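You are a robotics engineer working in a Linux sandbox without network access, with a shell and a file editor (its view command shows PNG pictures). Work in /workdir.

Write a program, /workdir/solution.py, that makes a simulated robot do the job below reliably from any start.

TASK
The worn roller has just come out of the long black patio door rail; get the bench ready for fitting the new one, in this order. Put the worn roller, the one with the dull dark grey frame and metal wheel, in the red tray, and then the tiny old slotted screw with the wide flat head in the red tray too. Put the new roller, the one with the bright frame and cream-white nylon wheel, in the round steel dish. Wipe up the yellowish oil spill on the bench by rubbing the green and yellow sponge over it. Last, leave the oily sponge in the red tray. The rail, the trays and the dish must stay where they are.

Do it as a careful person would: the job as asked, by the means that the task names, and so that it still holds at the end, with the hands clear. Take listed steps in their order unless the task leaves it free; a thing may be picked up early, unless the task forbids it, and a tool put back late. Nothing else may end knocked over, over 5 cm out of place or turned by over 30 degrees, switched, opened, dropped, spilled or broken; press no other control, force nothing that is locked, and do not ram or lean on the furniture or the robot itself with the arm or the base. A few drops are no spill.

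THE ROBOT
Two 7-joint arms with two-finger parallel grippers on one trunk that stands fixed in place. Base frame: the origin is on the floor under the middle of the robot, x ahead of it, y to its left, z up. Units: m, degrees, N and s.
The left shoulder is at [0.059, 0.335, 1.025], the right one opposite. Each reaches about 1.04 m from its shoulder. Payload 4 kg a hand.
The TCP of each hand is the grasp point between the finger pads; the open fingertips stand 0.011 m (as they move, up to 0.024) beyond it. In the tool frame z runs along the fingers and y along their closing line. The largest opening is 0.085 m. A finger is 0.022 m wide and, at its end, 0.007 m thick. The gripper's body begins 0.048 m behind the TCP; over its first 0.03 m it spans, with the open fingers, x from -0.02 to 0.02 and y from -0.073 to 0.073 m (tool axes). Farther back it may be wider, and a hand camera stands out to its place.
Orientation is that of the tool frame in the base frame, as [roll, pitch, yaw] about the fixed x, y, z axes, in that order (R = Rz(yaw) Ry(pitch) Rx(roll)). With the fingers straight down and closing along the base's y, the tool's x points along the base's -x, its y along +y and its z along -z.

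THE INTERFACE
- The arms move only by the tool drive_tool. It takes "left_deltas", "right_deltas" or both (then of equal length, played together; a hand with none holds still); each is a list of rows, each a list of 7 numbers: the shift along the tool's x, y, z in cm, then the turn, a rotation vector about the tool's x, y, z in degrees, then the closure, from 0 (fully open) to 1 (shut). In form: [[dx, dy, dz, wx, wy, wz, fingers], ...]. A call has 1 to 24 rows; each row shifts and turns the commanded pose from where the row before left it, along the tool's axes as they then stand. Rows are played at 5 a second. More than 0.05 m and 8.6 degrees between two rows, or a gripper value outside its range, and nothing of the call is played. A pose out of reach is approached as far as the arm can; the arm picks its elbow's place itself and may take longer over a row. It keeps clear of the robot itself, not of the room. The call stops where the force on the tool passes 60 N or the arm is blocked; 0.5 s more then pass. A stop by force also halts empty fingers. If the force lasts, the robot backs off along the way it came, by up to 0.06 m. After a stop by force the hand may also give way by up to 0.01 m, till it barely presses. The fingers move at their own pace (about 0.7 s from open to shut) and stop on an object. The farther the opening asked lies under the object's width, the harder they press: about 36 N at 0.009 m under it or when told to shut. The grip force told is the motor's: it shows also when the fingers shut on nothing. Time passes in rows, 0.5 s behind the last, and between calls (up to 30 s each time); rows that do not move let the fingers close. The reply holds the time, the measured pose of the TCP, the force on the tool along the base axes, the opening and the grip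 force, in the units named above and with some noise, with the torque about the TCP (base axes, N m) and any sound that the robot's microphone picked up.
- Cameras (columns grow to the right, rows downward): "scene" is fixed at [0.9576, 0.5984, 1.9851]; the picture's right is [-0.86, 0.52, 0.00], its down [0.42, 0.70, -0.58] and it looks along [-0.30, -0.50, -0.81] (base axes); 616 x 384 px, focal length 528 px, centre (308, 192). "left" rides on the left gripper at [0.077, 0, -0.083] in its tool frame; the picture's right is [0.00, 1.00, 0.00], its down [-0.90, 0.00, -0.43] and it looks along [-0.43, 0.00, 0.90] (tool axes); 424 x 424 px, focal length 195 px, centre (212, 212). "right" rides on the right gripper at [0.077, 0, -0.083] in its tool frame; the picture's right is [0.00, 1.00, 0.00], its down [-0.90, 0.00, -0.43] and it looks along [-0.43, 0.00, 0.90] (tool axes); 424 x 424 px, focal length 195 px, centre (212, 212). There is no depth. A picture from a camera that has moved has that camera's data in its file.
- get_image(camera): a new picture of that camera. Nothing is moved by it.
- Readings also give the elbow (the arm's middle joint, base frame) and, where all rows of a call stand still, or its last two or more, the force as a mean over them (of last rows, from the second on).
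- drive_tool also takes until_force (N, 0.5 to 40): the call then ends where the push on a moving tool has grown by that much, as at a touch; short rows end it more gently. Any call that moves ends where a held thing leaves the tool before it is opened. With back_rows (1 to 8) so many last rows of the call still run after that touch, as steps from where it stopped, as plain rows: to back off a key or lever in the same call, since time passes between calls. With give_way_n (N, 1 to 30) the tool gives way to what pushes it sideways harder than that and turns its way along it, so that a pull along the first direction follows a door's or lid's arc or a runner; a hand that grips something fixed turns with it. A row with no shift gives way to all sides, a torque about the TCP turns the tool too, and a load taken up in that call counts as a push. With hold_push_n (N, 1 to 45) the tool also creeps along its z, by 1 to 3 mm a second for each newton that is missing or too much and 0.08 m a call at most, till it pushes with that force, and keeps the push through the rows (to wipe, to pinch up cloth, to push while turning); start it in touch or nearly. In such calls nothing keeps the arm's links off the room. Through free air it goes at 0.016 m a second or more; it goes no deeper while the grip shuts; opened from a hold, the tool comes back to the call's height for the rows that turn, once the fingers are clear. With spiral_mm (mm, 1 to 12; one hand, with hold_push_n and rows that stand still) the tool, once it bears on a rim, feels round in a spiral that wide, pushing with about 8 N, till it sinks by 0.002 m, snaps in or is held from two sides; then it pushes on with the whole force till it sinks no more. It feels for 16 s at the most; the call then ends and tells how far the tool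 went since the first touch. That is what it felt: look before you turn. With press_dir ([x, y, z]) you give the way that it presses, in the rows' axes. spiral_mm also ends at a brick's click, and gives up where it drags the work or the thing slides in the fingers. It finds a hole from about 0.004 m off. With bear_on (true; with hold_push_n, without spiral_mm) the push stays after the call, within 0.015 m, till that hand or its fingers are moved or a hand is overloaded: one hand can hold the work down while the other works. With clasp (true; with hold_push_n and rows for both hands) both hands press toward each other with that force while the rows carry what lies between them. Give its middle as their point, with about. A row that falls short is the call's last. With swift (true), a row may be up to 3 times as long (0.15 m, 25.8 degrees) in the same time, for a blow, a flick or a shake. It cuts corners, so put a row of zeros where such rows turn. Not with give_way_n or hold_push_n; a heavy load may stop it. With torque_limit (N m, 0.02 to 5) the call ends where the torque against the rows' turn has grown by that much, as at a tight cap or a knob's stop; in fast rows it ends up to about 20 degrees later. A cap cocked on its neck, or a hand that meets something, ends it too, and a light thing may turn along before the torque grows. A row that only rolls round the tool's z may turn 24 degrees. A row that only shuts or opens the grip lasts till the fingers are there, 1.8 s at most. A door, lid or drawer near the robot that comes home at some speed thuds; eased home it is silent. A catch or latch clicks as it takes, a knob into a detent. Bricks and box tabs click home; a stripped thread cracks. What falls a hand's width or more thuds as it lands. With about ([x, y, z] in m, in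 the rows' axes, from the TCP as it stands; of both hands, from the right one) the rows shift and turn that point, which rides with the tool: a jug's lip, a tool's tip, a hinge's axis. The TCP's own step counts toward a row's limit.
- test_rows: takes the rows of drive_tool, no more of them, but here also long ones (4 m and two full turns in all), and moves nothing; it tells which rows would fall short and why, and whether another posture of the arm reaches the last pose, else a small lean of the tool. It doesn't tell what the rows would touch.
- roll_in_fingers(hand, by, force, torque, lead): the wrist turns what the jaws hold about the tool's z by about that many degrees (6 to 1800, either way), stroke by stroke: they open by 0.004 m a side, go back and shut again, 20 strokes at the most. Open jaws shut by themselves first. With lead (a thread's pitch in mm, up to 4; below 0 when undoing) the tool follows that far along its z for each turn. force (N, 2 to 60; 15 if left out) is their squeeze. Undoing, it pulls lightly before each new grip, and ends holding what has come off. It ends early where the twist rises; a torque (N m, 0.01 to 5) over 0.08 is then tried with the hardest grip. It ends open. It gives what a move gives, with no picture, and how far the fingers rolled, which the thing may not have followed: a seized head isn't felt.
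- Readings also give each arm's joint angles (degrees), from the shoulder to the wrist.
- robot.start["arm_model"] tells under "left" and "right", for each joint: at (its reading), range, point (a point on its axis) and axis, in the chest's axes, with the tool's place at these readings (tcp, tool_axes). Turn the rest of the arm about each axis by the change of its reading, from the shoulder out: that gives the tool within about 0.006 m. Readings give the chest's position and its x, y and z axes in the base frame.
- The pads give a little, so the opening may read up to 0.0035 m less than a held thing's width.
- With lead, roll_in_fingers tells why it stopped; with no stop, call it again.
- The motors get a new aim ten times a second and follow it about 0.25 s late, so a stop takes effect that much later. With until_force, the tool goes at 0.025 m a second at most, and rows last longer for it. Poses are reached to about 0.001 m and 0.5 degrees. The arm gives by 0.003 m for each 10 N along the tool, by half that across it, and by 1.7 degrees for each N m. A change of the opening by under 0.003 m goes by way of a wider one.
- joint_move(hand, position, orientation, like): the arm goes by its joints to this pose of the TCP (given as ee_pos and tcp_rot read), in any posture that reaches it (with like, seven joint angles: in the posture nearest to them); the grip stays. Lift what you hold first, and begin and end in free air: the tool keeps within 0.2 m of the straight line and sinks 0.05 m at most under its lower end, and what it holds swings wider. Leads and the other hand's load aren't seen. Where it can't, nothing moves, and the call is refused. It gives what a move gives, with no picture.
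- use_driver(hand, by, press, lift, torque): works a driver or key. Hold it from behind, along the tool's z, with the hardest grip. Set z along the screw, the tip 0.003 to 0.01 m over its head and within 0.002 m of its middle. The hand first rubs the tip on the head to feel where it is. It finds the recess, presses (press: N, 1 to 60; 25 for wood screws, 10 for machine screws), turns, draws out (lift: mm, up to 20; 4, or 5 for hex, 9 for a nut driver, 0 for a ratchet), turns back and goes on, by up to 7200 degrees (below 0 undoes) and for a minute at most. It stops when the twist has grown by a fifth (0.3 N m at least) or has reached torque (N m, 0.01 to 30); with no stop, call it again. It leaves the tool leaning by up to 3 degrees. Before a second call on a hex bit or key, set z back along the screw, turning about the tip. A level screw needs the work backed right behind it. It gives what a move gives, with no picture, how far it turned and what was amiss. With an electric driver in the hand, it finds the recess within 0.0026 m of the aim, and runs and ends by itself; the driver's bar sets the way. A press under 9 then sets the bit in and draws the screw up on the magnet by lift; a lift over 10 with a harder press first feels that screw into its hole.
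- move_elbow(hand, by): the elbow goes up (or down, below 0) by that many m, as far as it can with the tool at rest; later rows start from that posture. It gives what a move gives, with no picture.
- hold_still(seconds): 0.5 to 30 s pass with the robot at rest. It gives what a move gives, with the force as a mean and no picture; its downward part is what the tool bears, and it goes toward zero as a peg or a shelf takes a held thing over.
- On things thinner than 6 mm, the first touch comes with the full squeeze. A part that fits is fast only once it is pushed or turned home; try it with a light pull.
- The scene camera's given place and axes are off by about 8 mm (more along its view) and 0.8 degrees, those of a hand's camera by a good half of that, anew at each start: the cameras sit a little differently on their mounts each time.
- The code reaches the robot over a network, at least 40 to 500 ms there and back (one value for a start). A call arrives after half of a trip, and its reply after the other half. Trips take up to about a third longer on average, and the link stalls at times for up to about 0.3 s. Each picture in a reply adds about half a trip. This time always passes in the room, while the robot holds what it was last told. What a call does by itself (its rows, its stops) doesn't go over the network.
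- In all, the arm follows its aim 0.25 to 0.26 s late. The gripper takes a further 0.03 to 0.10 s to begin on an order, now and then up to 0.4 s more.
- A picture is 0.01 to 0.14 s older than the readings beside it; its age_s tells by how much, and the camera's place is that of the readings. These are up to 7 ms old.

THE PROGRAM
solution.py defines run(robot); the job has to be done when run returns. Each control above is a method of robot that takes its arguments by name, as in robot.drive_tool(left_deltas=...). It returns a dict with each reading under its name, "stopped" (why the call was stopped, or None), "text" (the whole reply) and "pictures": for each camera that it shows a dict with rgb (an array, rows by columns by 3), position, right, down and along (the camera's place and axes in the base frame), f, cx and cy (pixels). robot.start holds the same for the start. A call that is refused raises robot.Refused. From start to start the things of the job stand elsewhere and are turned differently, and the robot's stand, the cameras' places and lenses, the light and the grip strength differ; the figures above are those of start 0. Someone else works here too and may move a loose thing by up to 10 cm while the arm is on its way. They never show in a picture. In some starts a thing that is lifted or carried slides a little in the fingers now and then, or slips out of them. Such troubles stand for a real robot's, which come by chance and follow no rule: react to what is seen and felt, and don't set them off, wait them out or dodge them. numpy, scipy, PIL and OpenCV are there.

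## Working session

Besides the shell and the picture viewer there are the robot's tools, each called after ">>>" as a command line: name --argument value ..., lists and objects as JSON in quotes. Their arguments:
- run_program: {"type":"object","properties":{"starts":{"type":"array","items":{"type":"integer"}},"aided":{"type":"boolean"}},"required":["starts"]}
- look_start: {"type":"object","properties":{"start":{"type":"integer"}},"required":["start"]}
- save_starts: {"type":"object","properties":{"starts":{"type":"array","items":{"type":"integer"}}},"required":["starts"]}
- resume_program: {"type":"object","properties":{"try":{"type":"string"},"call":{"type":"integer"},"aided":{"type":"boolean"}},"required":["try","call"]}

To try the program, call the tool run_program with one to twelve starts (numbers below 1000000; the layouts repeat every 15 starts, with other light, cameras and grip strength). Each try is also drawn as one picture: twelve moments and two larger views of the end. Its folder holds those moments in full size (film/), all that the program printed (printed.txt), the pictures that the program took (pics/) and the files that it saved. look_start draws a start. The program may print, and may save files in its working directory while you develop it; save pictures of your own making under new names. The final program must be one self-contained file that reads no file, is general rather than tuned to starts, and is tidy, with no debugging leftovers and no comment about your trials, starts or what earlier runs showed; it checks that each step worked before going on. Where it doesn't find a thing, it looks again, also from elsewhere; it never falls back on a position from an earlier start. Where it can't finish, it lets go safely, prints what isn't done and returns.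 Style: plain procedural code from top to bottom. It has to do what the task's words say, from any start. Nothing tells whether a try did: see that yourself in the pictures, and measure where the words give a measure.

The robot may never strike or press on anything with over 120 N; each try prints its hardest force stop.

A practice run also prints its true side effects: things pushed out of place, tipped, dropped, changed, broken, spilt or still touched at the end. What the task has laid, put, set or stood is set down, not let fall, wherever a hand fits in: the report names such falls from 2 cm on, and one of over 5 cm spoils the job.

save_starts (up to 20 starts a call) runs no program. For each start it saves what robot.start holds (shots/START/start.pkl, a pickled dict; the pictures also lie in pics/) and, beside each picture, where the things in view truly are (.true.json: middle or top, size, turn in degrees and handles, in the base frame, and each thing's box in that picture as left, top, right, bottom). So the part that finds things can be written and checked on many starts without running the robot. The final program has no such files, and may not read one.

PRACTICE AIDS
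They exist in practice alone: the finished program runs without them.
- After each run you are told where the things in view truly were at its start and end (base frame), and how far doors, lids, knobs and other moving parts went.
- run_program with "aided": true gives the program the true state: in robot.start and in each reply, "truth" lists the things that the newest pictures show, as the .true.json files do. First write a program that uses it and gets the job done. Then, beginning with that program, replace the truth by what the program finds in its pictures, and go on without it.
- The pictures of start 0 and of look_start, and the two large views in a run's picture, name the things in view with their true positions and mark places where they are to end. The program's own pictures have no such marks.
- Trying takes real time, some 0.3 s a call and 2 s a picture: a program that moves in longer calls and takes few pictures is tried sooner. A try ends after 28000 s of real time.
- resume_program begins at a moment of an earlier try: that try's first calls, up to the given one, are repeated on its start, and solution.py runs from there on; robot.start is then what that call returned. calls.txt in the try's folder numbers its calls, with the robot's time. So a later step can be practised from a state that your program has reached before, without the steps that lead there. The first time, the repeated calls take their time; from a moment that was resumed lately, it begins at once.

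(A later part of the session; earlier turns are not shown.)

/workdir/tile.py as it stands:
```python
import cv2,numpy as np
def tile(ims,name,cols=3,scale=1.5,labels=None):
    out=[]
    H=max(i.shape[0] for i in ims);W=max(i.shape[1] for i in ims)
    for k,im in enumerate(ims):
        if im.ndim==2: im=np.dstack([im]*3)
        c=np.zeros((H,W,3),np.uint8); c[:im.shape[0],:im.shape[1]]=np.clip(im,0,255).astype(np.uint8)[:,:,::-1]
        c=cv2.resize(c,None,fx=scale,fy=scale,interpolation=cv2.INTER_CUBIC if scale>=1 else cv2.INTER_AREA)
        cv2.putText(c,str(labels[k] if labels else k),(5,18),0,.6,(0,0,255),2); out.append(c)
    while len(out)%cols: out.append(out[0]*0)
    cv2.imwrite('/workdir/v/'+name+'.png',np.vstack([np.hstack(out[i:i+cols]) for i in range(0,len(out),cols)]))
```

>>> run_program --starts '[93080,263333,570894,825566,285119,233086,608001,356832,204109,370870,733657,193051]'

```text
start 93080: the program ran to its end; ended at 357 s after 150 calls; force stops 0; side effects: none; picture: runs/054_start93080/film.png
truly, at the start (base frame, m): worn door roller middle [0.518, 0.083, 0.918], turned -70.0 degrees; red scrap tray middle [0.73, 0.17, 0.875], turned -90.0 degrees; old slotted screw middle [0.511, -0.137, 0.868], turned 152.0 degrees; new nylon roller middle [0.874, -0.165, 0.867], turned -8.0 degrees; parts dish middle [0.585, -0.323, 0.882], turned -93.0 degrees; sponge middle [0.623, -0.157, 0.876]; worn wheel at the rail's vice end middle [0.502, 0.099, 0.918], turned to 0.0 degrees (shut 0.0, open 360.0); deck board offcut middle [0.538, 0.234, 0.872], turned -90.0 degrees; driver chuck middle [0.503, -0.429, 0.885], turned to -0.0 degrees (shut 0.0, open 360.0); torque collar middle [0.501, -0.456, 0.885],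 turned to 80.0 degrees (shut 0.0, open 240.0); patio door rail middle [0.529, 0.47, 0.898], turned -90.0 degrees; direction switch middle [0.469, -0.506, 0.885], slid to 0.014 (shut 0.0, open 0.014); driver trigger middle [0.539, -0.494, 0.885], slid to -0.0 (shut 0.0, open 0.008); cordless driver middle [0.549, -0.52, 0.885], turned 86.0 degrees
truly, at the end (base frame, m): worn door roller middle [0.716, 0.144, 0.871], turned -1.0 degrees; red scrap tray middle [0.73, 0.17, 0.875], turned -90.0 degrees; old slotted screw middle [0.763, 0.149, 0.872], turned -178.0 degrees; new nylon roller middle [0.592, -0.31, 0.871], turned 44.0 degrees; parts dish middle [0.585, -0.323, 0.882], turned -93.0 degrees; sponge middle [0.728, 0.191, 0.88]; direction switch middle [0.469, -0.506, 0.885], slid to 0.014 (shut 0.0, open 0.014); patio door rail middle [0.529, 0.47, 0.898], turned -90.0 degrees; torque collar middle [0.501, -0.456, 0.885], turned to 80.0 degrees (shut 0.0, open 240.0); driver chuck middle [0.503, -0.429, 0.885], turned to -0.0 degrees (shut 0.0, open 360.0); cordless driver middle [0.549, -0.52, 0.885], turned 86.0 degrees; driver trigger middle [0.539, -0.494, 0.885], slid to -0.0 (shut 0.0, open 0.008); nylon roller wheel middle [0.584, -0.331, 0.871], turned to 1.5 degrees (shut 0.0, open 360.0); orange front battery latch middle [0.643, -0.498, 0.885], turned to -0.0 degrees (shut 0.0, open 7.0); orange-latched battery middle [0.633, -0.526, 0.885], turned 86.0 degrees; deck board offcut middle [0.538, 0.234, 0.872], turned -90.0 degrees
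truly, parts that move: worn wheel at the rail's vice end turns from 0 (shut) to 360 (open) degrees: 0 at the start, 0 to 1.5 on the way, 1.5 at the end; driver chuck turns from 0 (shut) to 360 (open) degrees: -0 at the start, -0 to -0 on the way, -0 at the end; torque collar turns from 0 (shut) to 240 (open) degrees: 80 at the start, 80 to 80 on the way, 80 at the end; direction switch slides from 0 (shut) to 14 (open) mm: 14 at the start, 14 to 14 on the way, 14 at the end; driver trigger slides from 0 (shut) to 8 (open) mm: -0 at the start, -0 to -0 on the way, -0 at the end; orange front battery latch turns from 0 (shut) to 7 (open) degrees: -0 at the start, -0 to -0 on the way, -0 at the end; nylon roller wheel turns from 0 (shut) to 360 (open) degrees: -0 at the start, -0 to 1.5 on the way, 1.5 at the end; pliers handle turns from 0 (shut) to 26 (open) degrees: 11 at the start, 11 to 11 on the way, 11 at the end
The job is done.

start 263333: the program ran to its end; ended at 336 s after 152 calls; force stops 0; side effects: none; picture: runs/054_start263333/film.png
truly, at the start (base frame, m): worn door roller middle [0.518, 0.183, 0.918], turned -70.0 degrees; red scrap tray middle [0.73, 0.27, 0.875], turned -90.0 degrees; old slotted screw middle [0.492, -0.033, 0.868], turned -114.0 degrees; new nylon roller middle [0.803, -0.297, 0.867], turned 128.0 degrees; parts dish middle [0.552, -0.183, 0.882], turned 133.0 degrees; sponge middle [0.77, 0.12, 0.876]; worn wheel at the rail's vice end middle [0.502, 0.199, 0.918], turned to 0.0 degrees (shut 0.0, open 360.0); deck board offcut middle [0.538, 0.334, 0.872], turned -90.0 degrees; driver chuck middle [0.503, -0.329, 0.885], turned to -0.0 degrees (shut 0.0, open 360.0); torque collar middle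 [0.501, -0.356, 0.885], turned to 80.0 degrees (shut 0.0, open 240.0); direction switch middle [0.469, -0.406, 0.885], slid to 0.014 (shut 0.0, open 0.014); driver trigger middle [0.539, -0.394, 0.885], slid to -0.0 (shut 0.0, open 0.008); patio door rail middle [0.529, 0.57, 0.898], turned -90.0 degrees; cordless driver middle [0.549, -0.42, 0.885], turned 86.0 degrees
truly, at the end (base frame, m): worn door roller middle [0.731, 0.229, 0.871], turned -45.0 degrees; red scrap tray middle [0.73, 0.27, 0.875], turned -90.0 degrees; old slotted screw middle [0.764, 0.25, 0.872], turned -84.0 degrees; new nylon roller middle [0.609, -0.241, 0.871], turned -165.0 degrees; parts dish middle [0.612, -0.234, 0.882], turned 133.0 degrees; sponge middle [0.729, 0.294, 0.88]; direction switch middle [0.469, -0.406, 0.885], slid to 0.014 (shut 0.0, open 0.014); cordless driver middle [0.549, -0.42, 0.885], turned 86.0 degrees; torque collar middle [0.501, -0.356, 0.885], turned to 80.0 degrees (shut 0.0, open 240.0); driver trigger middle [0.539, -0.394, 0.885], slid to -0.0 (shut 0.0, open 0.008); driver chuck middle [0.503, -0.329, 0.885], turned to -0.0 degrees (shut 0.0, open 360.0); patio door rail middle [0.529, 0.57, 0.898], turned -90.0 degrees; deck board offcut middle [0.538, 0.334, 0.872], turned -90.0 degrees; orange-latched battery middle [0.633, -0.426, 0.885], turned 86.0 degrees; orange front battery latch middle [0.643, -0.398, 0.885], turned to -0.0 degrees (shut 0.0, open 7.0)
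truly, parts that move: worn wheel at the rail's vice end turns from 0 (shut) to 360 (open) degrees: 0 at the start, 0 to 1.5 on the way, 1.5 at the end; driver chuck turns from 0 (shut) to 360 (open) degrees: -0 at the start, -0 to -0 on the way, -0 at the end; torque collar turns from 0 (shut) to 240 (open) degrees: 80 at the start, 80 to 80 on the way, 80 at the end; direction switch slides from 0 (shut) to 14 (open) mm: 14 at the start, 14 to 14 on the way, 14 at the end; driver trigger slides from 0 (shut) to 8 (open) mm: -0 at the start, -0 to -0 on the way, -0 at the end; orange front battery latch turns from 0 (shut) to 7 (open) degrees: -0 at the start, -0 to -0 on the way, -0 at the end; nylon roller wheel turns from 0 (shut) to 360 (open) degrees: -0 at the start, -0.1 to 0.3 on the way, 0.1 at the end; pliers handle turns from 0 (shut) to 26 (open) degrees: 11 at the start, 11 to 11 on the way, 11 at the end
The job is done.

start 570894: the program ran to its end; ended at 388 s after 153 calls; force stops 0; side effects: none; picture: runs/054_start570894/film.png
truly, at the start (base frame, m): worn door roller middle [0.518, 0.133, 0.918], turned -70.0 degrees; red scrap tray middle [0.73, 0.22, 0.875], turned -90.0 degrees; old slotted screw middle [0.484, 0.103, 0.868], turned -33.0 degrees; new nylon roller middle [0.745, -0.342, 0.867], turned 75.0 degrees; parts dish middle [0.575, -0.204, 0.882], turned 33.0 degrees; sponge middle [0.881, -0.054, 0.876]; worn wheel at the rail's vice end middle [0.502, 0.149, 0.918], turned to 0.0 degrees (shut 0.0, open 360.0); deck board offcut middle [0.538, 0.284, 0.872], turned -90.0 degrees; driver chuck middle [0.503, -0.379, 0.885], turned to -0.0 degrees (shut 0.0, open 360.0); torque collar middle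 [0.501, -0.406, 0.885], turned to 80.0 degrees (shut 0.0, open 240.0); patio door rail middle [0.529, 0.52, 0.898], turned -90.0 degrees
truly, at the end (base frame, m): worn door roller middle [0.735, 0.177, 0.871], turned -45.0 degrees; red scrap tray middle [0.73, 0.22, 0.875], turned -90.0 degrees; old slotted screw middle [0.758, 0.202, 0.872], turned 11.0 degrees; new nylon roller middle [0.577, -0.197, 0.871], turned 29.0 degrees; parts dish middle [0.575, -0.204, 0.882], turned 33.0 degrees; sponge middle [0.73, 0.242, 0.88]; direction switch middle [0.469, -0.456, 0.885], slid to 0.014 (shut 0.0, open 0.014); torque collar middle [0.501, -0.406, 0.885], turned to 80.0 degrees (shut 0.0, open 240.0); patio door rail middle [0.529, 0.52, 0.898], turned -90.0 degrees; driver chuck middle [0.503, -0.379, 0.885], turned to -0.0 degrees (shut 0.0, open 360.0); cordless driver middle [0.549, -0.47, 0.885], turned 86.0 degrees; driver trigger middle [0.539, -0.444, 0.885], slid to -0.0 (shut 0.0, open 0.008); deck board offcut middle [0.538, 0.284, 0.872], turned -90.0 degrees; orange-latched battery middle [0.633, -0.476, 0.885], turned 86.0 degrees; nylon roller wheel middle [0.563, -0.215, 0.871], turned to 0.9 degrees (shut 0.0, open 360.0)
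truly, parts that move: worn wheel at the rail's vice end turns from 0 (shut) to 360 (open) degrees: 0 at the start, 0 to 1.8 on the way, 1.8 at the end; driver chuck turns from 0 (shut) to 360 (open) degrees: -0 at the start, -0 to -0 on the way, -0 at the end; torque collar turns from 0 (shut) to 240 (open) degrees: 80 at the start, 80 to 80 on the way, 80 at the end; direction switch slides from 0 (shut) to 14 (open) mm: 14 at the start, 14 to 14 on the way, 14 at the end; driver trigger slides from 0 (shut) to 8 (open) mm: -0 at the start, -0 to -0 on the way, -0 at the end; nylon roller wheel turns from 0 (shut) to 360 (open) degrees: -0 at the start, -0 to 1.3 on the way, 0.9 at the end; orange front battery latch turns from 0 (shut) to 7 (open) degrees: -0 at the start, -0 to -0 on the way, -0 at the end; pliers handle turns from 0 (shut) to 26 (open) degrees: 11 at the start, 11 to 11 on the way, 11 at the end
The job is done.

start 825566: the program ran to its end; ended at 351 s after 148 calls; force stops 0; side effects: none; picture: runs/054_start825566/film.png
truly, at the start (base frame, m): worn door roller middle [0.468, 0.083, 0.918], turned -70.0 degrees; red scrap tray middle [0.68, 0.17, 0.875], turned -90.0 degrees; new nylon roller middle [0.792, -0.32, 0.867], turned -15.0 degrees; parts dish middle [0.458, -0.217, 0.882], turned -169.0 degrees; sponge middle [0.739, -0.121, 0.876]; worn wheel at the rail's vice end middle [0.452, 0.099, 0.918], turned to 0.0 degrees (shut 0.0, open 360.0); driver chuck middle [0.453, -0.428, 0.885], turned to -0.0 degrees (shut 0.0, open 360.0); torque collar middle [0.452, -0.456, 0.885], turned to 80.0 degrees (shut 0.0, open 240.0); deck board offcut middle [0.488, 0.234, 0.872], turned -90.0 degrees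; direction switch middle [0.419, -0.506, 0.885], slid to 0.014 (shut 0.0, open 0.014); driver trigger middle [0.489, -0.494, 0.885], slid to -0.0 (shut 0.0, open 0.008); cordless driver middle [0.499, -0.52, 0.885], turned 86.0 degrees; orange front battery latch middle [0.593, -0.498, 0.885], turned to -0.0 degrees (shut 0.0, open 7.0); orange-latched battery middle [0.583, -0.526, 0.885], turned 86.0 degrees
truly, at the end (base frame, m): worn door roller middle [0.666, 0.147, 0.871], turned 0.0 degrees; red scrap tray middle [0.68, 0.17, 0.875], turned -90.0 degrees; old slotted screw middle [0.717, 0.151, 0.872], turned -154.0 degrees; new nylon roller middle [0.455, -0.21, 0.871], turned 29.0 degrees; parts dish middle [0.458, -0.217, 0.882], turned -169.0 degrees; sponge middle [0.683, 0.194, 0.88]; direction switch middle [0.419, -0.506, 0.885], slid to 0.014 (shut 0.0, open 0.014); patio door rail middle [0.479, 0.47, 0.898], turned -90.0 degrees; torque collar middle [0.452, -0.456, 0.885], turned to 80.0 degrees (shut 0.0, open 240.0); driver chuck middle [0.453, -0.428, 0.885], turned to -0.0 degrees (shut 0.0, open 360.0); cordless driver middle [0.499, -0.52, 0.885], turned 86.0 degrees; driver trigger middle [0.489, -0.494, 0.885], slid to -0.0 (shut 0.0, open 0.008); orange-latched battery middle [0.583, -0.526, 0.885], turned 86.0 degrees; nylon roller wheel middle [0.441, -0.228, 0.871], turned to -0.8 degrees (shut 0.0, open 360.0); deck board offcut middle [0.488, 0.234, 0.872], turned -90.0 degrees
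truly, parts that move: worn wheel at the rail's vice end turns from 0 (shut) to 360 (open) degrees: 0 at the start, 0 to 2.7 on the way, 2.7 at the end; driver chuck turns from 0 (shut) to 360 (open) degrees: -0 at the start, -0 to -0 on the way, -0 at the end; torque collar turns from 0 (shut) to 240 (open) degrees: 80 at the start, 80 to 80 on the way, 80 at the end; direction switch slides from 0 (shut) to 14 (open) mm: 14 at the start, 14 to 14 on the way, 14 at the end; driver trigger slides from 0 (shut) to 8 (open) mm: -0 at the start, -0 to -0 on the way, -0 at the end; orange front battery latch turns from 0 (shut) to 7 (open) degrees: -0 at the start, -0 to -0 on the way, -0 at the end; nylon roller wheel turns from 0 (shut) to 360 (open) degrees: -0 at the start, -1.5 to -0 on the way, -0.8 at the end; pliers handle turns from 0 (shut) to 26 (open) degrees: 11 at the start, 11 to 11 on the way, 11 at the end
The job is done.

start 285119: the program ran to its end; ended at 365 s after 164 calls; force stops 0; side effects: none; picture: runs/054_start285119/film.png
truly, at the start (base frame, m): worn door roller middle [0.568, 0.133, 0.918], turned -70.0 degrees; red scrap tray middle [0.78, 0.22, 0.875], turned -90.0 degrees; old slotted screw middle [0.517, 0.036, 0.868], turned 93.0 degrees; new nylon roller middle [0.993, -0.087, 0.867], turned 128.0 degrees; parts dish middle [0.576, -0.211, 0.882], turned -73.0 degrees; sponge middle [0.82, 0.07, 0.876]; driver chuck middle [0.553, -0.379, 0.885], turned to -0.0 degrees (shut 0.0, open 360.0); worn wheel at the rail's vice end middle [0.552, 0.149, 0.918], turned to 0.0 degrees (shut 0.0, open 360.0); torque collar middle [0.551, -0.406, 0.885], turned to 80.0 degrees (shut 0.0, open 240.0);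 direction switch middle [0.519, -0.456, 0.885], slid to 0.014 (shut 0.0, open 0.014); driver trigger middle [0.589, -0.444, 0.885], slid to -0.0 (shut 0.0, open 0.008); cordless driver middle [0.599, -0.47, 0.885], turned 86.0 degrees; deck board offcut middle [0.588, 0.284, 0.872], turned -90.0 degrees; orange front battery latch middle [0.693, -0.448, 0.885], turned to -0.0 degrees (shut 0.0, open 7.0)
truly, at the end (base frame, m): worn door roller middle [0.765, 0.196, 0.871], turned 0.0 degrees; red scrap tray middle [0.78, 0.22, 0.875], turned -90.0 degrees; old slotted screw middle [0.815, 0.201, 0.872], turned 93.0 degrees; new nylon roller middle [0.577, -0.217, 0.871], turned -177.0 degrees; parts dish middle [0.576, -0.211, 0.882], turned -73.0 degrees; sponge middle [0.78, 0.244, 0.88]; direction switch middle [0.519, -0.456, 0.885], slid to 0.014 (shut 0.0, open 0.014); torque collar middle [0.551, -0.406, 0.885], turned to 80.0 degrees (shut 0.0, open 240.0); driver chuck middle [0.553, -0.379, 0.885], turned to -0.0 degrees (shut 0.0, open 360.0); patio door rail middle [0.579, 0.52, 0.898], turned -90.0 degrees; cordless driver middle [0.599, -0.47, 0.885], turned 86.0 degrees; driver trigger middle [0.589, -0.444, 0.885], slid to -0.0 (shut 0.0, open 0.008); deck board offcut middle [0.588, 0.284, 0.872], turned -90.0 degrees; orange-latched battery middle [0.683, -0.476, 0.885], turned 86.0 degrees
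truly, parts that move: driver chuck turns from 0 (shut) to 360 (open) degrees: -0 at the start, -0 to -0 on the way, -0 at the end; worn wheel at the rail's vice end turns from 0 (shut) to 360 (open) degrees: 0 at the start, 0 to 1.4 on the way, 1.4 at the end; torque collar turns from 0 (shut) to 240 (open) degrees: 80 at the start, 80 to 80 on the way, 80 at the end; direction switch slides from 0 (shut) to 14 (open) mm: 14 at the start, 14 to 14 on the way, 14 at the end; driver trigger slides from 0 (shut) to 8 (open) mm: -0 at the start, -0 to -0 on the way, -0 at the end; orange front battery latch turns from 0 (shut) to 7 (open) degrees: -0 at the start, -0 to -0 on the way, -0 at the end; nylon roller wheel turns from 0 (shut) to 360 (open) degrees: -0 at the start, -3.4 to -0 on the way, -2.2 at the end; pliers handle turns from 0 (shut) to 26 (open) degrees: 11 at the start, 11 to 11 on the way, 11 at the end
The job is done.

start 233086: the program ran to its end; ended at 343 s after 141 calls; force stops 0; side effects: none; picture: runs/054_start233086/film.png
truly, at the start (base frame, m): worn door roller middle [0.307, 0.495, 0.918], turned -25.0 degrees; red scrap tray middle [0.396, 0.707, 0.875], turned -45.0 degrees; old slotted screw middle [0.319, 0.665, 0.868], turned -155.0 degrees; new nylon roller middle [0.768, 0.679, 0.867], turned -18.0 degrees; parts dish middle [0.532, 0.271, 0.882], turned -179.0 degrees; sponge middle [0.53, 0.63, 0.876]; driver chuck middle [0.659, 0.124, 0.885], turned to -0.0 degrees (shut 0.0, open 360.0); torque collar middle [0.677, 0.103, 0.885], turned to 80.0 degrees (shut 0.0, open 240.0); direction switch middle [0.69, 0.045, 0.885], slid to 0.014 (shut 0.0, open 0.014); worn wheel at the rail's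 vice end middle [0.285, 0.496, 0.918], turned to 0.0 degrees (shut 0.0, open 360.0); driver trigger middle [0.73, 0.103, 0.885], slid to -0.0 (shut 0.0, open 0.008); cordless driver middle [0.755, 0.092, 0.885], turned 131.0 degrees; orange front battery latch middle [0.806, 0.173, 0.885], turned to -0.0 degrees (shut 0.0, open 7.0); deck board offcut middle [0.215, 0.617, 0.872], turned -45.0 degrees; orange-latched battery middle [0.819, 0.147, 0.885], turned 131.0 degrees
truly, at the end (base frame, m): worn door roller middle [0.419, 0.686, 0.871], turned 15.0 degrees; red scrap tray middle [0.396, 0.707, 0.875], turned -45.0 degrees; old slotted screw middle [0.437, 0.723, 0.872], turned -155.0 degrees; new nylon roller middle [0.544, 0.277, 0.871], turned -1.0 degrees; parts dish middle [0.532, 0.271, 0.882], turned -179.0 degrees; sponge middle [0.379, 0.729, 0.88]; deck board offcut middle [0.215, 0.617, 0.872], turned -45.0 degrees; worn wheel at the rail's vice end middle [0.401, 0.671, 0.871], turned to 1.5 degrees (shut 0.0, open 360.0); nylon roller wheel middle [0.523, 0.268, 0.871], turned to 3.3 degrees (shut 0.0, open 360.0); old hollow rivet middle [0.459, 0.701, 0.866], turned -45.0 degrees; new hollow rivet middle [0.592, 0.689, 0.866], turned -127.0 degrees
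truly, parts that move: driver chuck turns from 0 (shut) to 360 (open) degrees: -0 at the start, -0 to -0 on the way, -0 at the end; torque collar turns from 0 (shut) to 240 (open) degrees: 80 at the start, 80 to 80 on the way, 80 at the end; direction switch slides from 0 (shut) to 14 (open) mm: 14 at the start, 14 to 14 on the way, 14 at the end; worn wheel at the rail's vice end turns from 0 (shut) to 360 (open) degrees: 0 at the start, 0 to 1.5 on the way, 1.5 at the end; driver trigger slides from 0 (shut) to 8 (open) mm: -0 at the start, -0 to -0 on the way, -0 at the end; orange front battery latch turns from 0 (shut) to 7 (open) degrees: -0 at the start, -0 to -0 on the way, -0 at the end; nylon roller wheel turns from 0 (shut) to 360 (open) degrees: -0 at the start, -0 to 3.3 on the way, 3.3 at the end; pliers handle turns from 0 (shut) to 26 (open) degrees: 11 at the start, 11 to 11 on the way, 11 at the end
The job is done.

start 608001: the program ran to its end; ended at 557 s after 212 calls; force stops 0; side effects: none; picture: runs/054_start608001/film.png
truly, at the start (base frame, m): worn door roller middle [0.468, 0.133, 0.918], turned -70.0 degrees; red scrap tray middle [0.68, 0.22, 0.875], turned -90.0 degrees; old slotted screw middle [0.454, 0.097, 0.868], turned 40.0 degrees; new nylon roller middle [0.739, -0.071, 0.867], turned -140.0 degrees; parts dish middle [0.488, -0.228, 0.882], turned -139.0 degrees; sponge middle [0.84, 0.222, 0.876]; worn wheel at the rail's vice end middle [0.452, 0.149, 0.918], turned to 0.0 degrees (shut 0.0, open 360.0); driver chuck middle [0.453, -0.379, 0.885], turned to -0.0 degrees (shut 0.0, open 360.0); torque collar middle [0.451, -0.406, 0.885], turned to 80.0 degrees (shut 0.0, open 240.0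); driver trigger middle [0.489, -0.444, 0.885], slid to -0.0 (shut 0.0, open 0.008); deck board offcut middle [0.488, 0.284, 0.872], turned -90.0 degrees; direction switch middle [0.419, -0.456, 0.885], slid to 0.014 (shut 0.0, open 0.014); cordless driver middle [0.499, -0.47, 0.885], turned 86.0 degrees; nylon roller wheel middle [0.749, -0.051, 0.867], turned to -0.0 degrees (shut 0.0, open 360.0); orange front battery latch middle [0.593, -0.448, 0.885], turned to -0.0 degrees (shut 0.0, open 7.0); orange-latched battery middle [0.583, -0.476, 0.885], turned 86.0 degrees
truly, at the end (base frame, m): worn door roller middle [0.68, 0.177, 0.871], turned -45.0 degrees; red scrap tray middle [0.68, 0.22, 0.875], turned -90.0 degrees; old slotted screw middle [0.715, 0.201, 0.868], turned -83.0 degrees; new nylon roller middle [0.485, -0.235, 0.871], turned -165.0 degrees; parts dish middle [0.488, -0.228, 0.882], turned -139.0 degrees; sponge middle [0.68, 0.242, 0.88]; direction switch middle [0.419, -0.456, 0.885], slid to 0.014 (shut 0.0, open 0.014); torque collar middle [0.451, -0.406, 0.885], turned to 80.0 degrees (shut 0.0, open 240.0); patio door rail middle [0.479, 0.52, 0.898], turned -90.0 degrees; cordless driver middle [0.499, -0.47, 0.885], turned 86.0 degrees; driver chuck middle [0.453, -0.379, 0.885], turned to -0.0 degrees (shut 0.0, open 360.0); driver trigger middle [0.489, -0.444, 0.885], slid to -0.0 (shut 0.0, open 0.008); deck board offcut middle [0.488, 0.284, 0.872], turned -90.0 degrees; orange-latched battery middle [0.583, -0.476, 0.885], turned 86.0 degrees; orange front battery latch middle [0.593, -0.448, 0.885], turned to -0.0 degrees (shut 0.0, open 7.0); nylon roller wheel middle [0.503, -0.221, 0.871], turned to -0.7 degrees (shut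 0.0, open 360.0)
truly, parts that move: worn wheel at the rail's vice end turns from 0 (shut) to 360 (open) degrees: 0 at the start, 0 to 2.4 on the way, 2.3 at the end; driver chuck turns from 0 (shut) to 360 (open) degrees: -0 at the start, -0 to -0 on the way, -0 at the end; torque collar turns from 0 (shut) to 240 (open) degrees: 80 at the start, 80 to 80 on the way, 80 at the end; driver trigger slides from 0 (shut) to 8 (open) mm: -0 at the start, -0 to -0 on the way, -0 at the end; direction switch slides from 0 (shut) to 14 (open) mm: 14 at the start, 14 to 14 on the way, 14 at the end; nylon roller wheel turns from 0 (shut) to 360 (open) degrees: -0 at the start, -0.7 to 0.1 on the way, -0.7 at the end; orange front battery latch turns from 0 (shut) to 7 (open) degrees: -0 at the start, -0 to -0 on the way, -0 at the end; pliers handle turns from 0 (shut) to 26 (open) degrees: 11 at the start, 11 to 11 on the way, 11 at the end
The job is done.

start 356832: the program ran to its end; ended at 411 s after 158 calls; force stops 0; side effects: none; picture: runs/054_start356832/film.png
truly, at the start (base frame, m): worn door roller middle [0.568, 0.133, 0.918], turned -70.0 degrees; red scrap tray middle [0.78, 0.22, 0.875], turned -90.0 degrees; old slotted screw middle [0.704, -0.109, 0.868], turned -78.0 degrees; new nylon roller middle [0.804, -0.078, 0.867], turned 127.0 degrees; parts dish middle [0.612, -0.236, 0.882], turned 175.0 degrees; sponge middle [0.82, 0.07, 0.876]; worn wheel at the rail's vice end middle [0.552, 0.149, 0.918], turned to 0.0 degrees (shut 0.0, open 360.0); deck board offcut middle [0.588, 0.284, 0.872], turned -90.0 degrees; driver chuck middle [0.553, -0.379, 0.885], turned to -0.0 degrees (shut 0.0, open 360.0);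 torque collar middle [0.551, -0.406, 0.885], turned to 80.0 degrees (shut 0.0, open 240.0); direction switch middle [0.519, -0.456, 0.885], slid to 0.014 (shut 0.0, open 0.014); driver trigger middle [0.589, -0.444, 0.885], slid to -0.0 (shut 0.0, open 0.008); cordless driver middle [0.599, -0.47, 0.885], turned 86.0 degrees; patio door rail middle [0.579, 0.52, 0.898], turned -90.0 degrees
truly, at the end (base frame, m): worn door roller middle [0.768, 0.196, 0.871], turned -1.0 degrees; red scrap tray middle [0.78, 0.22, 0.875], turned -90.0 degrees; old slotted screw middle [0.812, 0.201, 0.872], turned -47.0 degrees; new nylon roller middle [0.605, -0.233, 0.871], turned 105.0 degrees; parts dish middle [0.612, -0.236, 0.882], turned 175.0 degrees; sponge middle [0.781, 0.243, 0.88]; direction switch middle [0.519, -0.456, 0.885], slid to 0.014 (shut 0.0, open 0.014); torque collar middle [0.551, -0.406, 0.885], turned to 80.0 degrees (shut 0.0, open 240.0); driver chuck middle [0.553, -0.379, 0.885], turned to -0.0 degrees (shut 0.0, open 360.0); patio door rail middle [0.579, 0.52, 0.898], turned -90.0 degrees; cordless driver middle [0.599, -0.47, 0.885], turned 86.0 degrees; driver trigger middle [0.589, -0.444, 0.885], slid to -0.0 (shut 0.0, open 0.008); deck board offcut middle [0.588, 0.284, 0.872], turned -90.0 degrees; orange-latched battery middle [0.683, -0.476, 0.885], turned 86.0 degrees; orange front battery latch middle [0.693, -0.448, 0.885], turned to -0.0 degrees (shut 0.0, open 7.0); nylon roller wheel middle [0.619, -0.25, 0.871], turned to -2.1 degrees (shut 0.0, open 360.0)
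truly, parts that move: worn wheel at the rail's vice end turns from 0 (shut) to 360 (open) degrees: 0 at the start, 0 to 2.5 on the way, 2.5 at the end; driver chuck turns from 0 (shut) to 360 (open) degrees: -0 at the start, -0 to -0 on the way, -0 at the end; torque collar turns from 0 (shut) to 240 (open) degrees: 80 at the start, 80 to 80 on the way, 80 at the end; direction switch slides from 0 (shut) to 14 (open) mm: 14 at the start, 14 to 14 on the way, 14 at the end; driver trigger slides from 0 (shut) to 8 (open) mm: -0 at the start, -0 to -0 on the way, -0 at the end; orange front battery latch turns from 0 (shut) to 7 (open) degrees: -0 at the start, -0 to -0 on the way, -0 at the end; nylon roller wheel turns from 0 (shut) to 360 (open) degrees: -0 at the start, -2.3 to -0 on the way, -2.1 at the end; pliers handle turns from 0 (shut) to 26 (open) degrees: 11 at the start, 11 to 11 on the way, 11 at the end
The job is done.

start 204109: the program ran to its end; ended at 471 s after 194 calls; force stops 0; side effects: none; picture: runs/054_start204109/film.png
truly, at the start (base frame, m): worn door roller middle [0.468, 0.083, 0.918], turned -70.0 degrees; red scrap tray middle [0.68, 0.17, 0.875], turned -90.0 degrees; old slotted screw middle [0.452, -0.176, 0.868], turned -177.0 degrees; new nylon roller middle [0.927, -0.079, 0.867], turned 150.0 degrees; parts dish middle [0.495, -0.289, 0.882], turned 102.0 degrees; sponge middle [0.726, -0.108, 0.876]; worn wheel at the rail's vice end middle [0.452, 0.099, 0.918], turned to 0.0 degrees (shut 0.0, open 360.0); driver chuck middle [0.453, -0.429, 0.885], turned to -0.0 degrees (shut 0.0, open 360.0); deck board offcut middle [0.488, 0.234, 0.872], turned -90.0 degrees; torque collar middle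 [0.451, -0.456, 0.885], turned to 80.0 degrees (shut 0.0, open 240.0); direction switch middle [0.419, -0.506, 0.885], slid to 0.014 (shut 0.0, open 0.014); driver trigger middle [0.489, -0.494, 0.885], slid to -0.0 (shut 0.0, open 0.008); cordless driver middle [0.499, -0.52, 0.885], turned 86.0 degrees; orange front battery latch middle [0.593, -0.498, 0.885], turned to -0.0 degrees (shut 0.0, open 7.0); orange-latched battery middle [0.583, -0.526, 0.885], turned 86.0 degrees
truly, at the end (base frame, m): worn door roller middle [0.682, 0.129, 0.871], turned -45.0 degrees; red scrap tray middle [0.679, 0.17, 0.875], turned -90.0 degrees; old slotted screw middle [0.711, 0.154, 0.872], turned -116.0 degrees; new nylon roller middle [0.487, -0.295, 0.871], turned 180.0 degrees; parts dish middle [0.495, -0.289, 0.882], turned 102.0 degrees; sponge middle [0.677, 0.197, 0.88]; direction switch middle [0.419, -0.506, 0.885], slid to 0.014 (shut 0.0, open 0.014); torque collar middle [0.451, -0.456, 0.885], turned to 80.0 degrees (shut 0.0, open 240.0); driver chuck middle [0.453, -0.429, 0.885], turned to -0.0 degrees (shut 0.0, open 360.0); patio door rail middle [0.479, 0.47, 0.898], turned -90.0 degrees; cordless driver middle [0.499, -0.52, 0.885], turned 86.0 degrees; driver trigger middle [0.489, -0.494, 0.885], slid to -0.0 (shut 0.0, open 0.008); orange front battery latch middle [0.593, -0.498, 0.885], turned to -0.0 degrees (shut 0.0, open 7.0); orange-latched battery middle [0.583, -0.526, 0.885], turned 86.0 degrees; nylon roller wheel middle [0.508, -0.286, 0.871], turned to -6.6 degrees (shut 0.0, open 360.0); deck board offcut middle [0.488, 0.234, 0.872], turned -90.0 degrees
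truly, parts that move: worn wheel at the rail's vice end turns from 0 (shut) to 360 (open) degrees: 0 at the start, 0 to 1.7 on the way, 1.7 at the end; driver chuck turns from 0 (shut) to 360 (open) degrees: -0 at the start, -0 to -0 on the way, -0 at the end; torque collar turns from 0 (shut) to 240 (open) degrees: 80 at the start, 80 to 80 on the way, 80 at the end; direction switch slides from 0 (shut) to 14 (open) mm: 14 at the start, 14 to 14 on the way, 14 at the end; driver trigger slides from 0 (shut) to 8 (open) mm: -0 at the start, -0 to -0 on the way, -0 at the end; orange front battery latch turns from 0 (shut) to 7 (open) degrees: -0 at the start, -0 to -0 on the way, -0 at the end; nylon roller wheel turns from 0 (shut) to 360 (open) degrees: -0 at the start, -8.4 to -0 on the way, -6.6 at the end; pliers handle turns from 0 (shut) to 26 (open) degrees: 11 at the start, 11 to 11 on the way, 11 at the end
The job is done.

start 370870: the program ran to its end; ended at 342 s after 143 calls; force stops 0; side effects: none; picture: runs/054_start370870/film.png
truly, at the start (base frame, m): worn door roller middle [0.568, 0.083, 0.918], turned -70.0 degrees; red scrap tray middle [0.78, 0.17, 0.875], turned -90.0 degrees; new nylon roller middle [0.822, -0.104, 0.867], turned -160.0 degrees; parts dish middle [0.584, -0.263, 0.882], turned -164.0 degrees; sponge middle [0.932, -0.079, 0.876]; worn wheel at the rail's vice end middle [0.552, 0.099, 0.918], turned to 0.0 degrees (shut 0.0, open 360.0); deck board offcut middle [0.588, 0.234, 0.872], turned -90.0 degrees
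truly, at the end (base frame, m): worn door roller middle [0.781, 0.134, 0.871], turned -31.0 degrees; red scrap tray middle [0.78, 0.17, 0.875], turned -90.0 degrees; old slotted screw middle [0.821, 0.15, 0.872], turned -55.0 degrees; new nylon roller middle [0.581, -0.271, 0.871], turned -165.0 degrees; parts dish middle [0.584, -0.263, 0.882], turned -164.0 degrees; sponge middle [0.775, 0.193, 0.88]; direction switch middle [0.519, -0.506, 0.885], slid to 0.014 (shut 0.0, open 0.014); torque collar middle [0.551, -0.456, 0.885], turned to 80.0 degrees (shut 0.0, open 240.0); driver chuck middle [0.553, -0.429, 0.885], turned to -0.0 degrees (shut 0.0, open 360.0); patio door rail middle [0.579, 0.47, 0.898], turned -90.0 degrees; cordless driver middle [0.599, -0.52, 0.885], turned 86.0 degrees; driver trigger middle [0.589, -0.494, 0.885], slid to -0.0 (shut 0.0, open 0.008); nylon roller wheel middle [0.598, -0.257, 0.871], turned to -0.6 degrees (shut 0.0, open 360.0); deck board offcut middle [0.588, 0.234, 0.872], turned -90.0 degrees; orange front battery latch middle [0.693, -0.498, 0.885], turned to -0.0 degrees (shut 0.0, open 7.0); orange-latched battery middle [0.683, -0.526, 0.885], turned 86.0 degrees
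truly, parts that move: worn wheel at the rail's vice end turns from 0 (shut) to 360 (open) degrees: 0 at the start, 0 to 3 on the way, 3 at the end; direction switch slides from 0 (shut) to 14 (open) mm: 14 at the start, 14 to 14 on the way, 14 at the end; torque collar turns from 0 (shut) to 240 (open) degrees: 80 at the start, 80 to 80 on the way, 80 at the end; driver chuck turns from 0 (shut) to 360 (open) degrees: -0 at the start, -0 to -0 on the way, -0 at the end; driver trigger slides from 0 (shut) to 8 (open) mm: -0 at the start, -0 to -0 on the way, -0 at the end; orange front battery latch turns from 0 (shut) to 7 (open) degrees: -0 at the start, -0 to -0 on the way, -0 at the end; nylon roller wheel turns from 0 (shut) to 360 (open) degrees: -0 at the start, -2.4 to -0 on the way, -0.6 at the end; pliers handle turns from 0 (shut) to 26 (open) degrees: 11 at the start, 11 to 11 on the way, 11 at the end
The job is done.

start 733657: the program ran to its end; ended at 370 s after 159 calls; force stops 0; side effects: none; picture: runs/054_start733657/film.png
truly, at the start (base frame, m): worn door roller middle [0.518, 0.083, 0.918], turned -70.0 degrees; red scrap tray middle [0.73, 0.17, 0.875], turned -90.0 degrees; new nylon roller middle [0.82, -0.082, 0.867], turned 26.0 degrees; parts dish middle [0.572, -0.268, 0.882], turned -66.0 degrees; sponge middle [0.909, 0.195, 0.876]; worn wheel at the rail's vice end middle [0.502, 0.099, 0.918], turned to 0.0 degrees (shut 0.0, open 360.0); deck board offcut middle [0.538, 0.234, 0.872], turned -90.0 degrees; driver chuck middle [0.503, -0.429, 0.885], turned to -0.0 degrees (shut 0.0, open 360.0)
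truly, at the end (base frame, m): worn door roller middle [0.718, 0.146, 0.871], turned 0.0 degrees; red scrap tray middle [0.73, 0.17, 0.875], turned -90.0 degrees; old slotted screw middle [0.765, 0.152, 0.872], turned -44.0 degrees; new nylon roller middle [0.583, -0.262, 0.871], turned 0.0 degrees; parts dish middle [0.572, -0.268, 0.882], turned -66.0 degrees; sponge middle [0.728, 0.194, 0.88]; direction switch middle [0.469, -0.506, 0.885], slid to 0.014 (shut 0.0, open 0.014); patio door rail middle [0.529, 0.47, 0.898], turned -90.0 degrees; torque collar middle [0.501, -0.456, 0.885], turned to 80.0 degrees (shut 0.0, open 240.0); driver chuck middle [0.503, -0.429, 0.885], turned to -0.0 degrees (shut 0.0, open 360.0); cordless driver middle [0.549, -0.52, 0.885], turned 86.0 degrees; driver trigger middle [0.539, -0.494, 0.885], slid to -0.0 (shut 0.0, open 0.008); orange front battery latch middle [0.643, -0.498, 0.885], turned to -0.0 degrees (shut 0.0, open 7.0); orange-latched battery middle [0.633, -0.526, 0.885], turned 86.0 degrees; nylon roller wheel middle [0.562, -0.271, 0.871], turned to 2.0 degrees (shut 0.0, open 360.0); deck board offcut middle [0.538, 0.234, 0.872], turned -90.0 degrees
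truly, parts that move: worn wheel at the rail's vice end turns from 0 (shut) to 360 (open) degrees: 0 at the start, 0 to 1.9 on the way, 1.9 at the end; driver chuck turns from 0 (shut) to 360 (open) degrees: -0 at the start, -0 to -0 on the way, -0 at the end; direction switch slides from 0 (shut) to 14 (open) mm: 14 at the start, 14 to 14 on the way, 14 at the end; torque collar turns from 0 (shut) to 240 (open) degrees: 80 at the start, 80 to 80 on the way, 80 at the end; driver trigger slides from 0 (shut) to 8 (open) mm: -0 at the start, -0 to -0 on the way, -0 at the end; orange front battery latch turns from 0 (shut) to 7 (open) degrees: -0 at the start, -0 to -0 on the way, -0 at the end; nylon roller wheel turns from 0 (shut) to 360 (open) degrees: -0 at the start, -0 to 2 on the way, 2 at the end; pliers handle turns from 0 (shut) to 26 (open) degrees: 11 at the start, 11 to 11 on the way, 11 at the end
The job is done.

start 193051: the program ran to its end; ended at 352 s after 149 calls; force stops 0; side effects: none; picture: runs/054_start193051/film.png
truly, at the start (base frame, m): worn door roller middle [0.308, 0.495, 0.918], turned -25.0 degrees; red scrap tray middle [0.396, 0.707, 0.875], turned -45.0 degrees; old slotted screw middle [0.32, 0.665, 0.868], turned -155.0 degrees; new nylon roller middle [0.768, 0.678, 0.867], turned -18.0 degrees; parts dish middle [0.532, 0.271, 0.882], turned -179.0 degrees; sponge middle [0.53, 0.629, 0.876]; worn wheel at the rail's vice end middle [0.285, 0.496, 0.918], turned to 0.0 degrees (shut 0.0, open 360.0); old hollow rivet middle [0.46, 0.7, 0.866], turned -45.0 degrees; deck board offcut middle [0.215, 0.617, 0.872], turned -45.0 degrees; blue parts tray middle [0.622, 0.7, 0.868], turned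 45.0 degrees; driver chuck middle [0.659, 0.124, 0.885], turned to -0.0 degrees (shut 0.0, open 360.0); torque collar middle [0.677, 0.103, 0.885], turned to 80.0 degrees (shut 0.0, open 240.0); direction switch middle [0.69, 0.045, 0.885], slid to 0.014 (shut 0.0, open 0.014); flat screwdriver middle [0.739, 0.464, 0.873], turned -142.0 degrees; nylon roller wheel middle [0.746, 0.676, 0.867], turned to -0.0 degrees (shut 0.0, open 360.0); driver trigger middle [0.73, 0.103, 0.885], slid to -0.0 (shut 0.0, open 0.008)
truly, at the end (base frame, m): worn door roller middle [0.425, 0.68, 0.871], turned 1.0 degrees; red scrap tray middle [0.396, 0.707, 0.875], turned -45.0 degrees; old slotted screw middle [0.439, 0.723, 0.872], turned -154.0 degrees; new nylon roller middle [0.54, 0.278, 0.871], turned -1.0 degrees; parts dish middle [0.532, 0.271, 0.882], turned -179.0 degrees; sponge middle [0.381, 0.725, 0.88]; deck board offcut middle [0.215, 0.617, 0.872], turned -45.0 degrees; worn wheel at the rail's vice end middle [0.404, 0.671, 0.871], turned to 1.4 degrees (shut 0.0, open 360.0); nylon roller wheel middle [0.52, 0.268, 0.871], turned to 1.6 degrees (shut 0.0, open 360.0); old hollow rivet middle [0.459, 0.701, 0.866], turned -45.0 degrees; new hollow rivet middle [0.592, 0.689, 0.866], turned -127.0 degrees
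truly, parts that move: worn wheel at the rail's vice end turns from 0 (shut) to 360 (open) degrees: 0 at the start, 0 to 1.4 on the way, 1.4 at the end; driver chuck turns from 0 (shut) to 360 (open) degrees: -0 at the start, -0 to -0 on the way, -0 at the end; torque collar turns from 0 (shut) to 240 (open) degrees: 80 at the start, 80 to 80 on the way, 80 at the end; direction switch slides from 0 (shut) to 14 (open) mm: 14 at the start, 14 to 14 on the way, 14 at the end; nylon roller wheel turns from 0 (shut) to 360 (open) degrees: -0 at the start, -0 to 2.2 on the way, 1.6 at the end; driver trigger slides from 0 (shut) to 8 (open) mm: -0 at the start, -0 to -0 on the way, -0 at the end; orange front battery latch turns from 0 (shut) to 7 (open) degrees: -0 at the start, -0 to -0 on the way, -0 at the end; pliers handle turns from 0 (shut) to 26 (open) degrees: 11 at the start, 11 to 11 on the way, 11 at the end
The job is done.
```

View /workdir/runs/054_start263333/film.png

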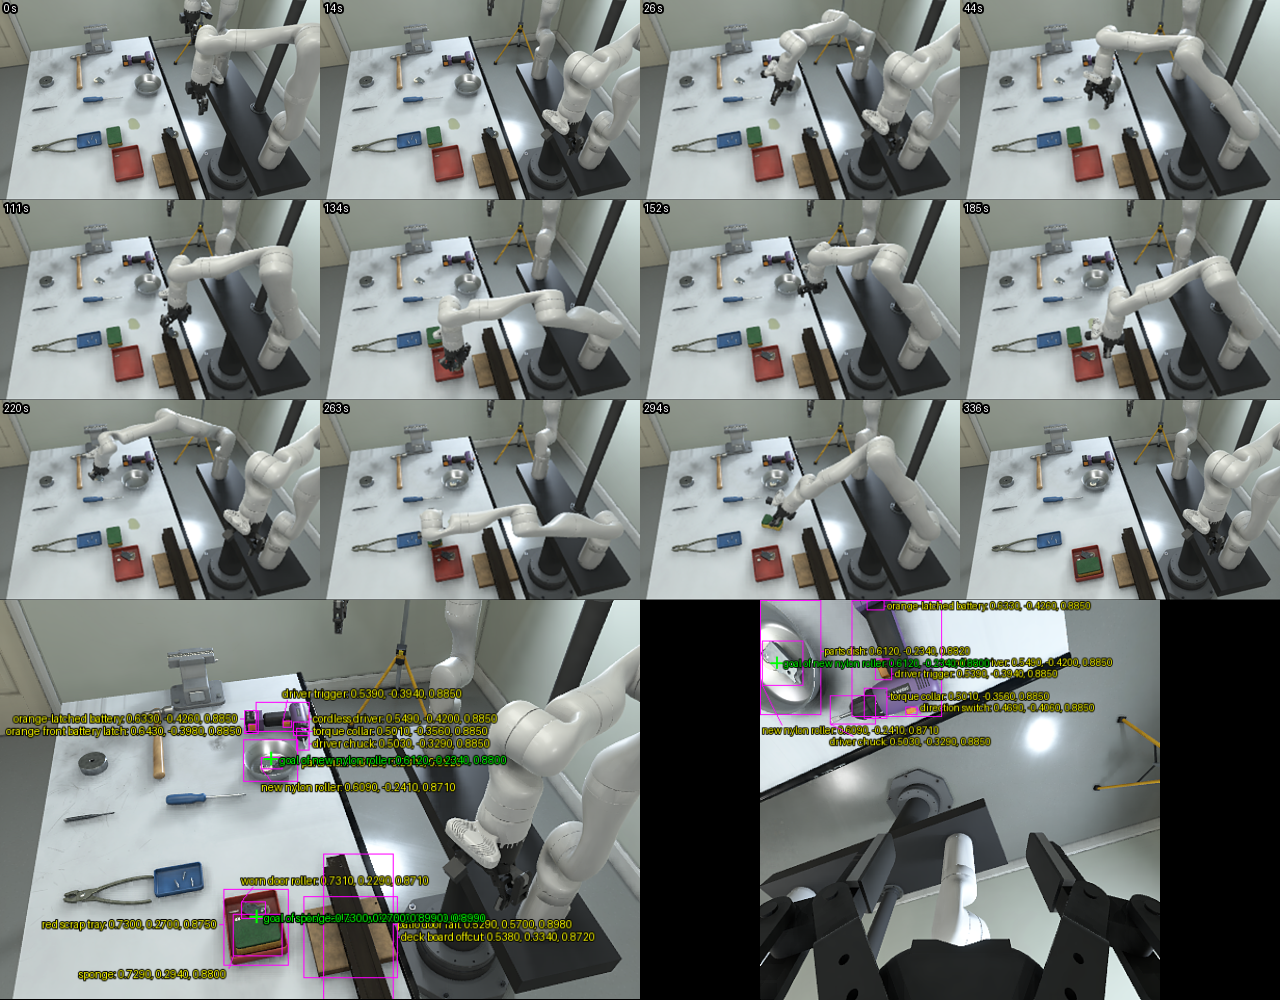

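```bash
cd /workdir; cat > endm.py <<'E'
import sys,glob,cv2
from tile import tile
ds=sorted(glob.glob('runs/%s_start*'%sys.argv[1]))
tile([cv2.imread(sorted(glob.glob(d+'/film/*.png'))[-1])[:,:,::-1] for d in ds],'e0',3,0.85,[d.split('start')[1] for d in ds])
E
python3 endm.py 054
```

```text
(no output)
```

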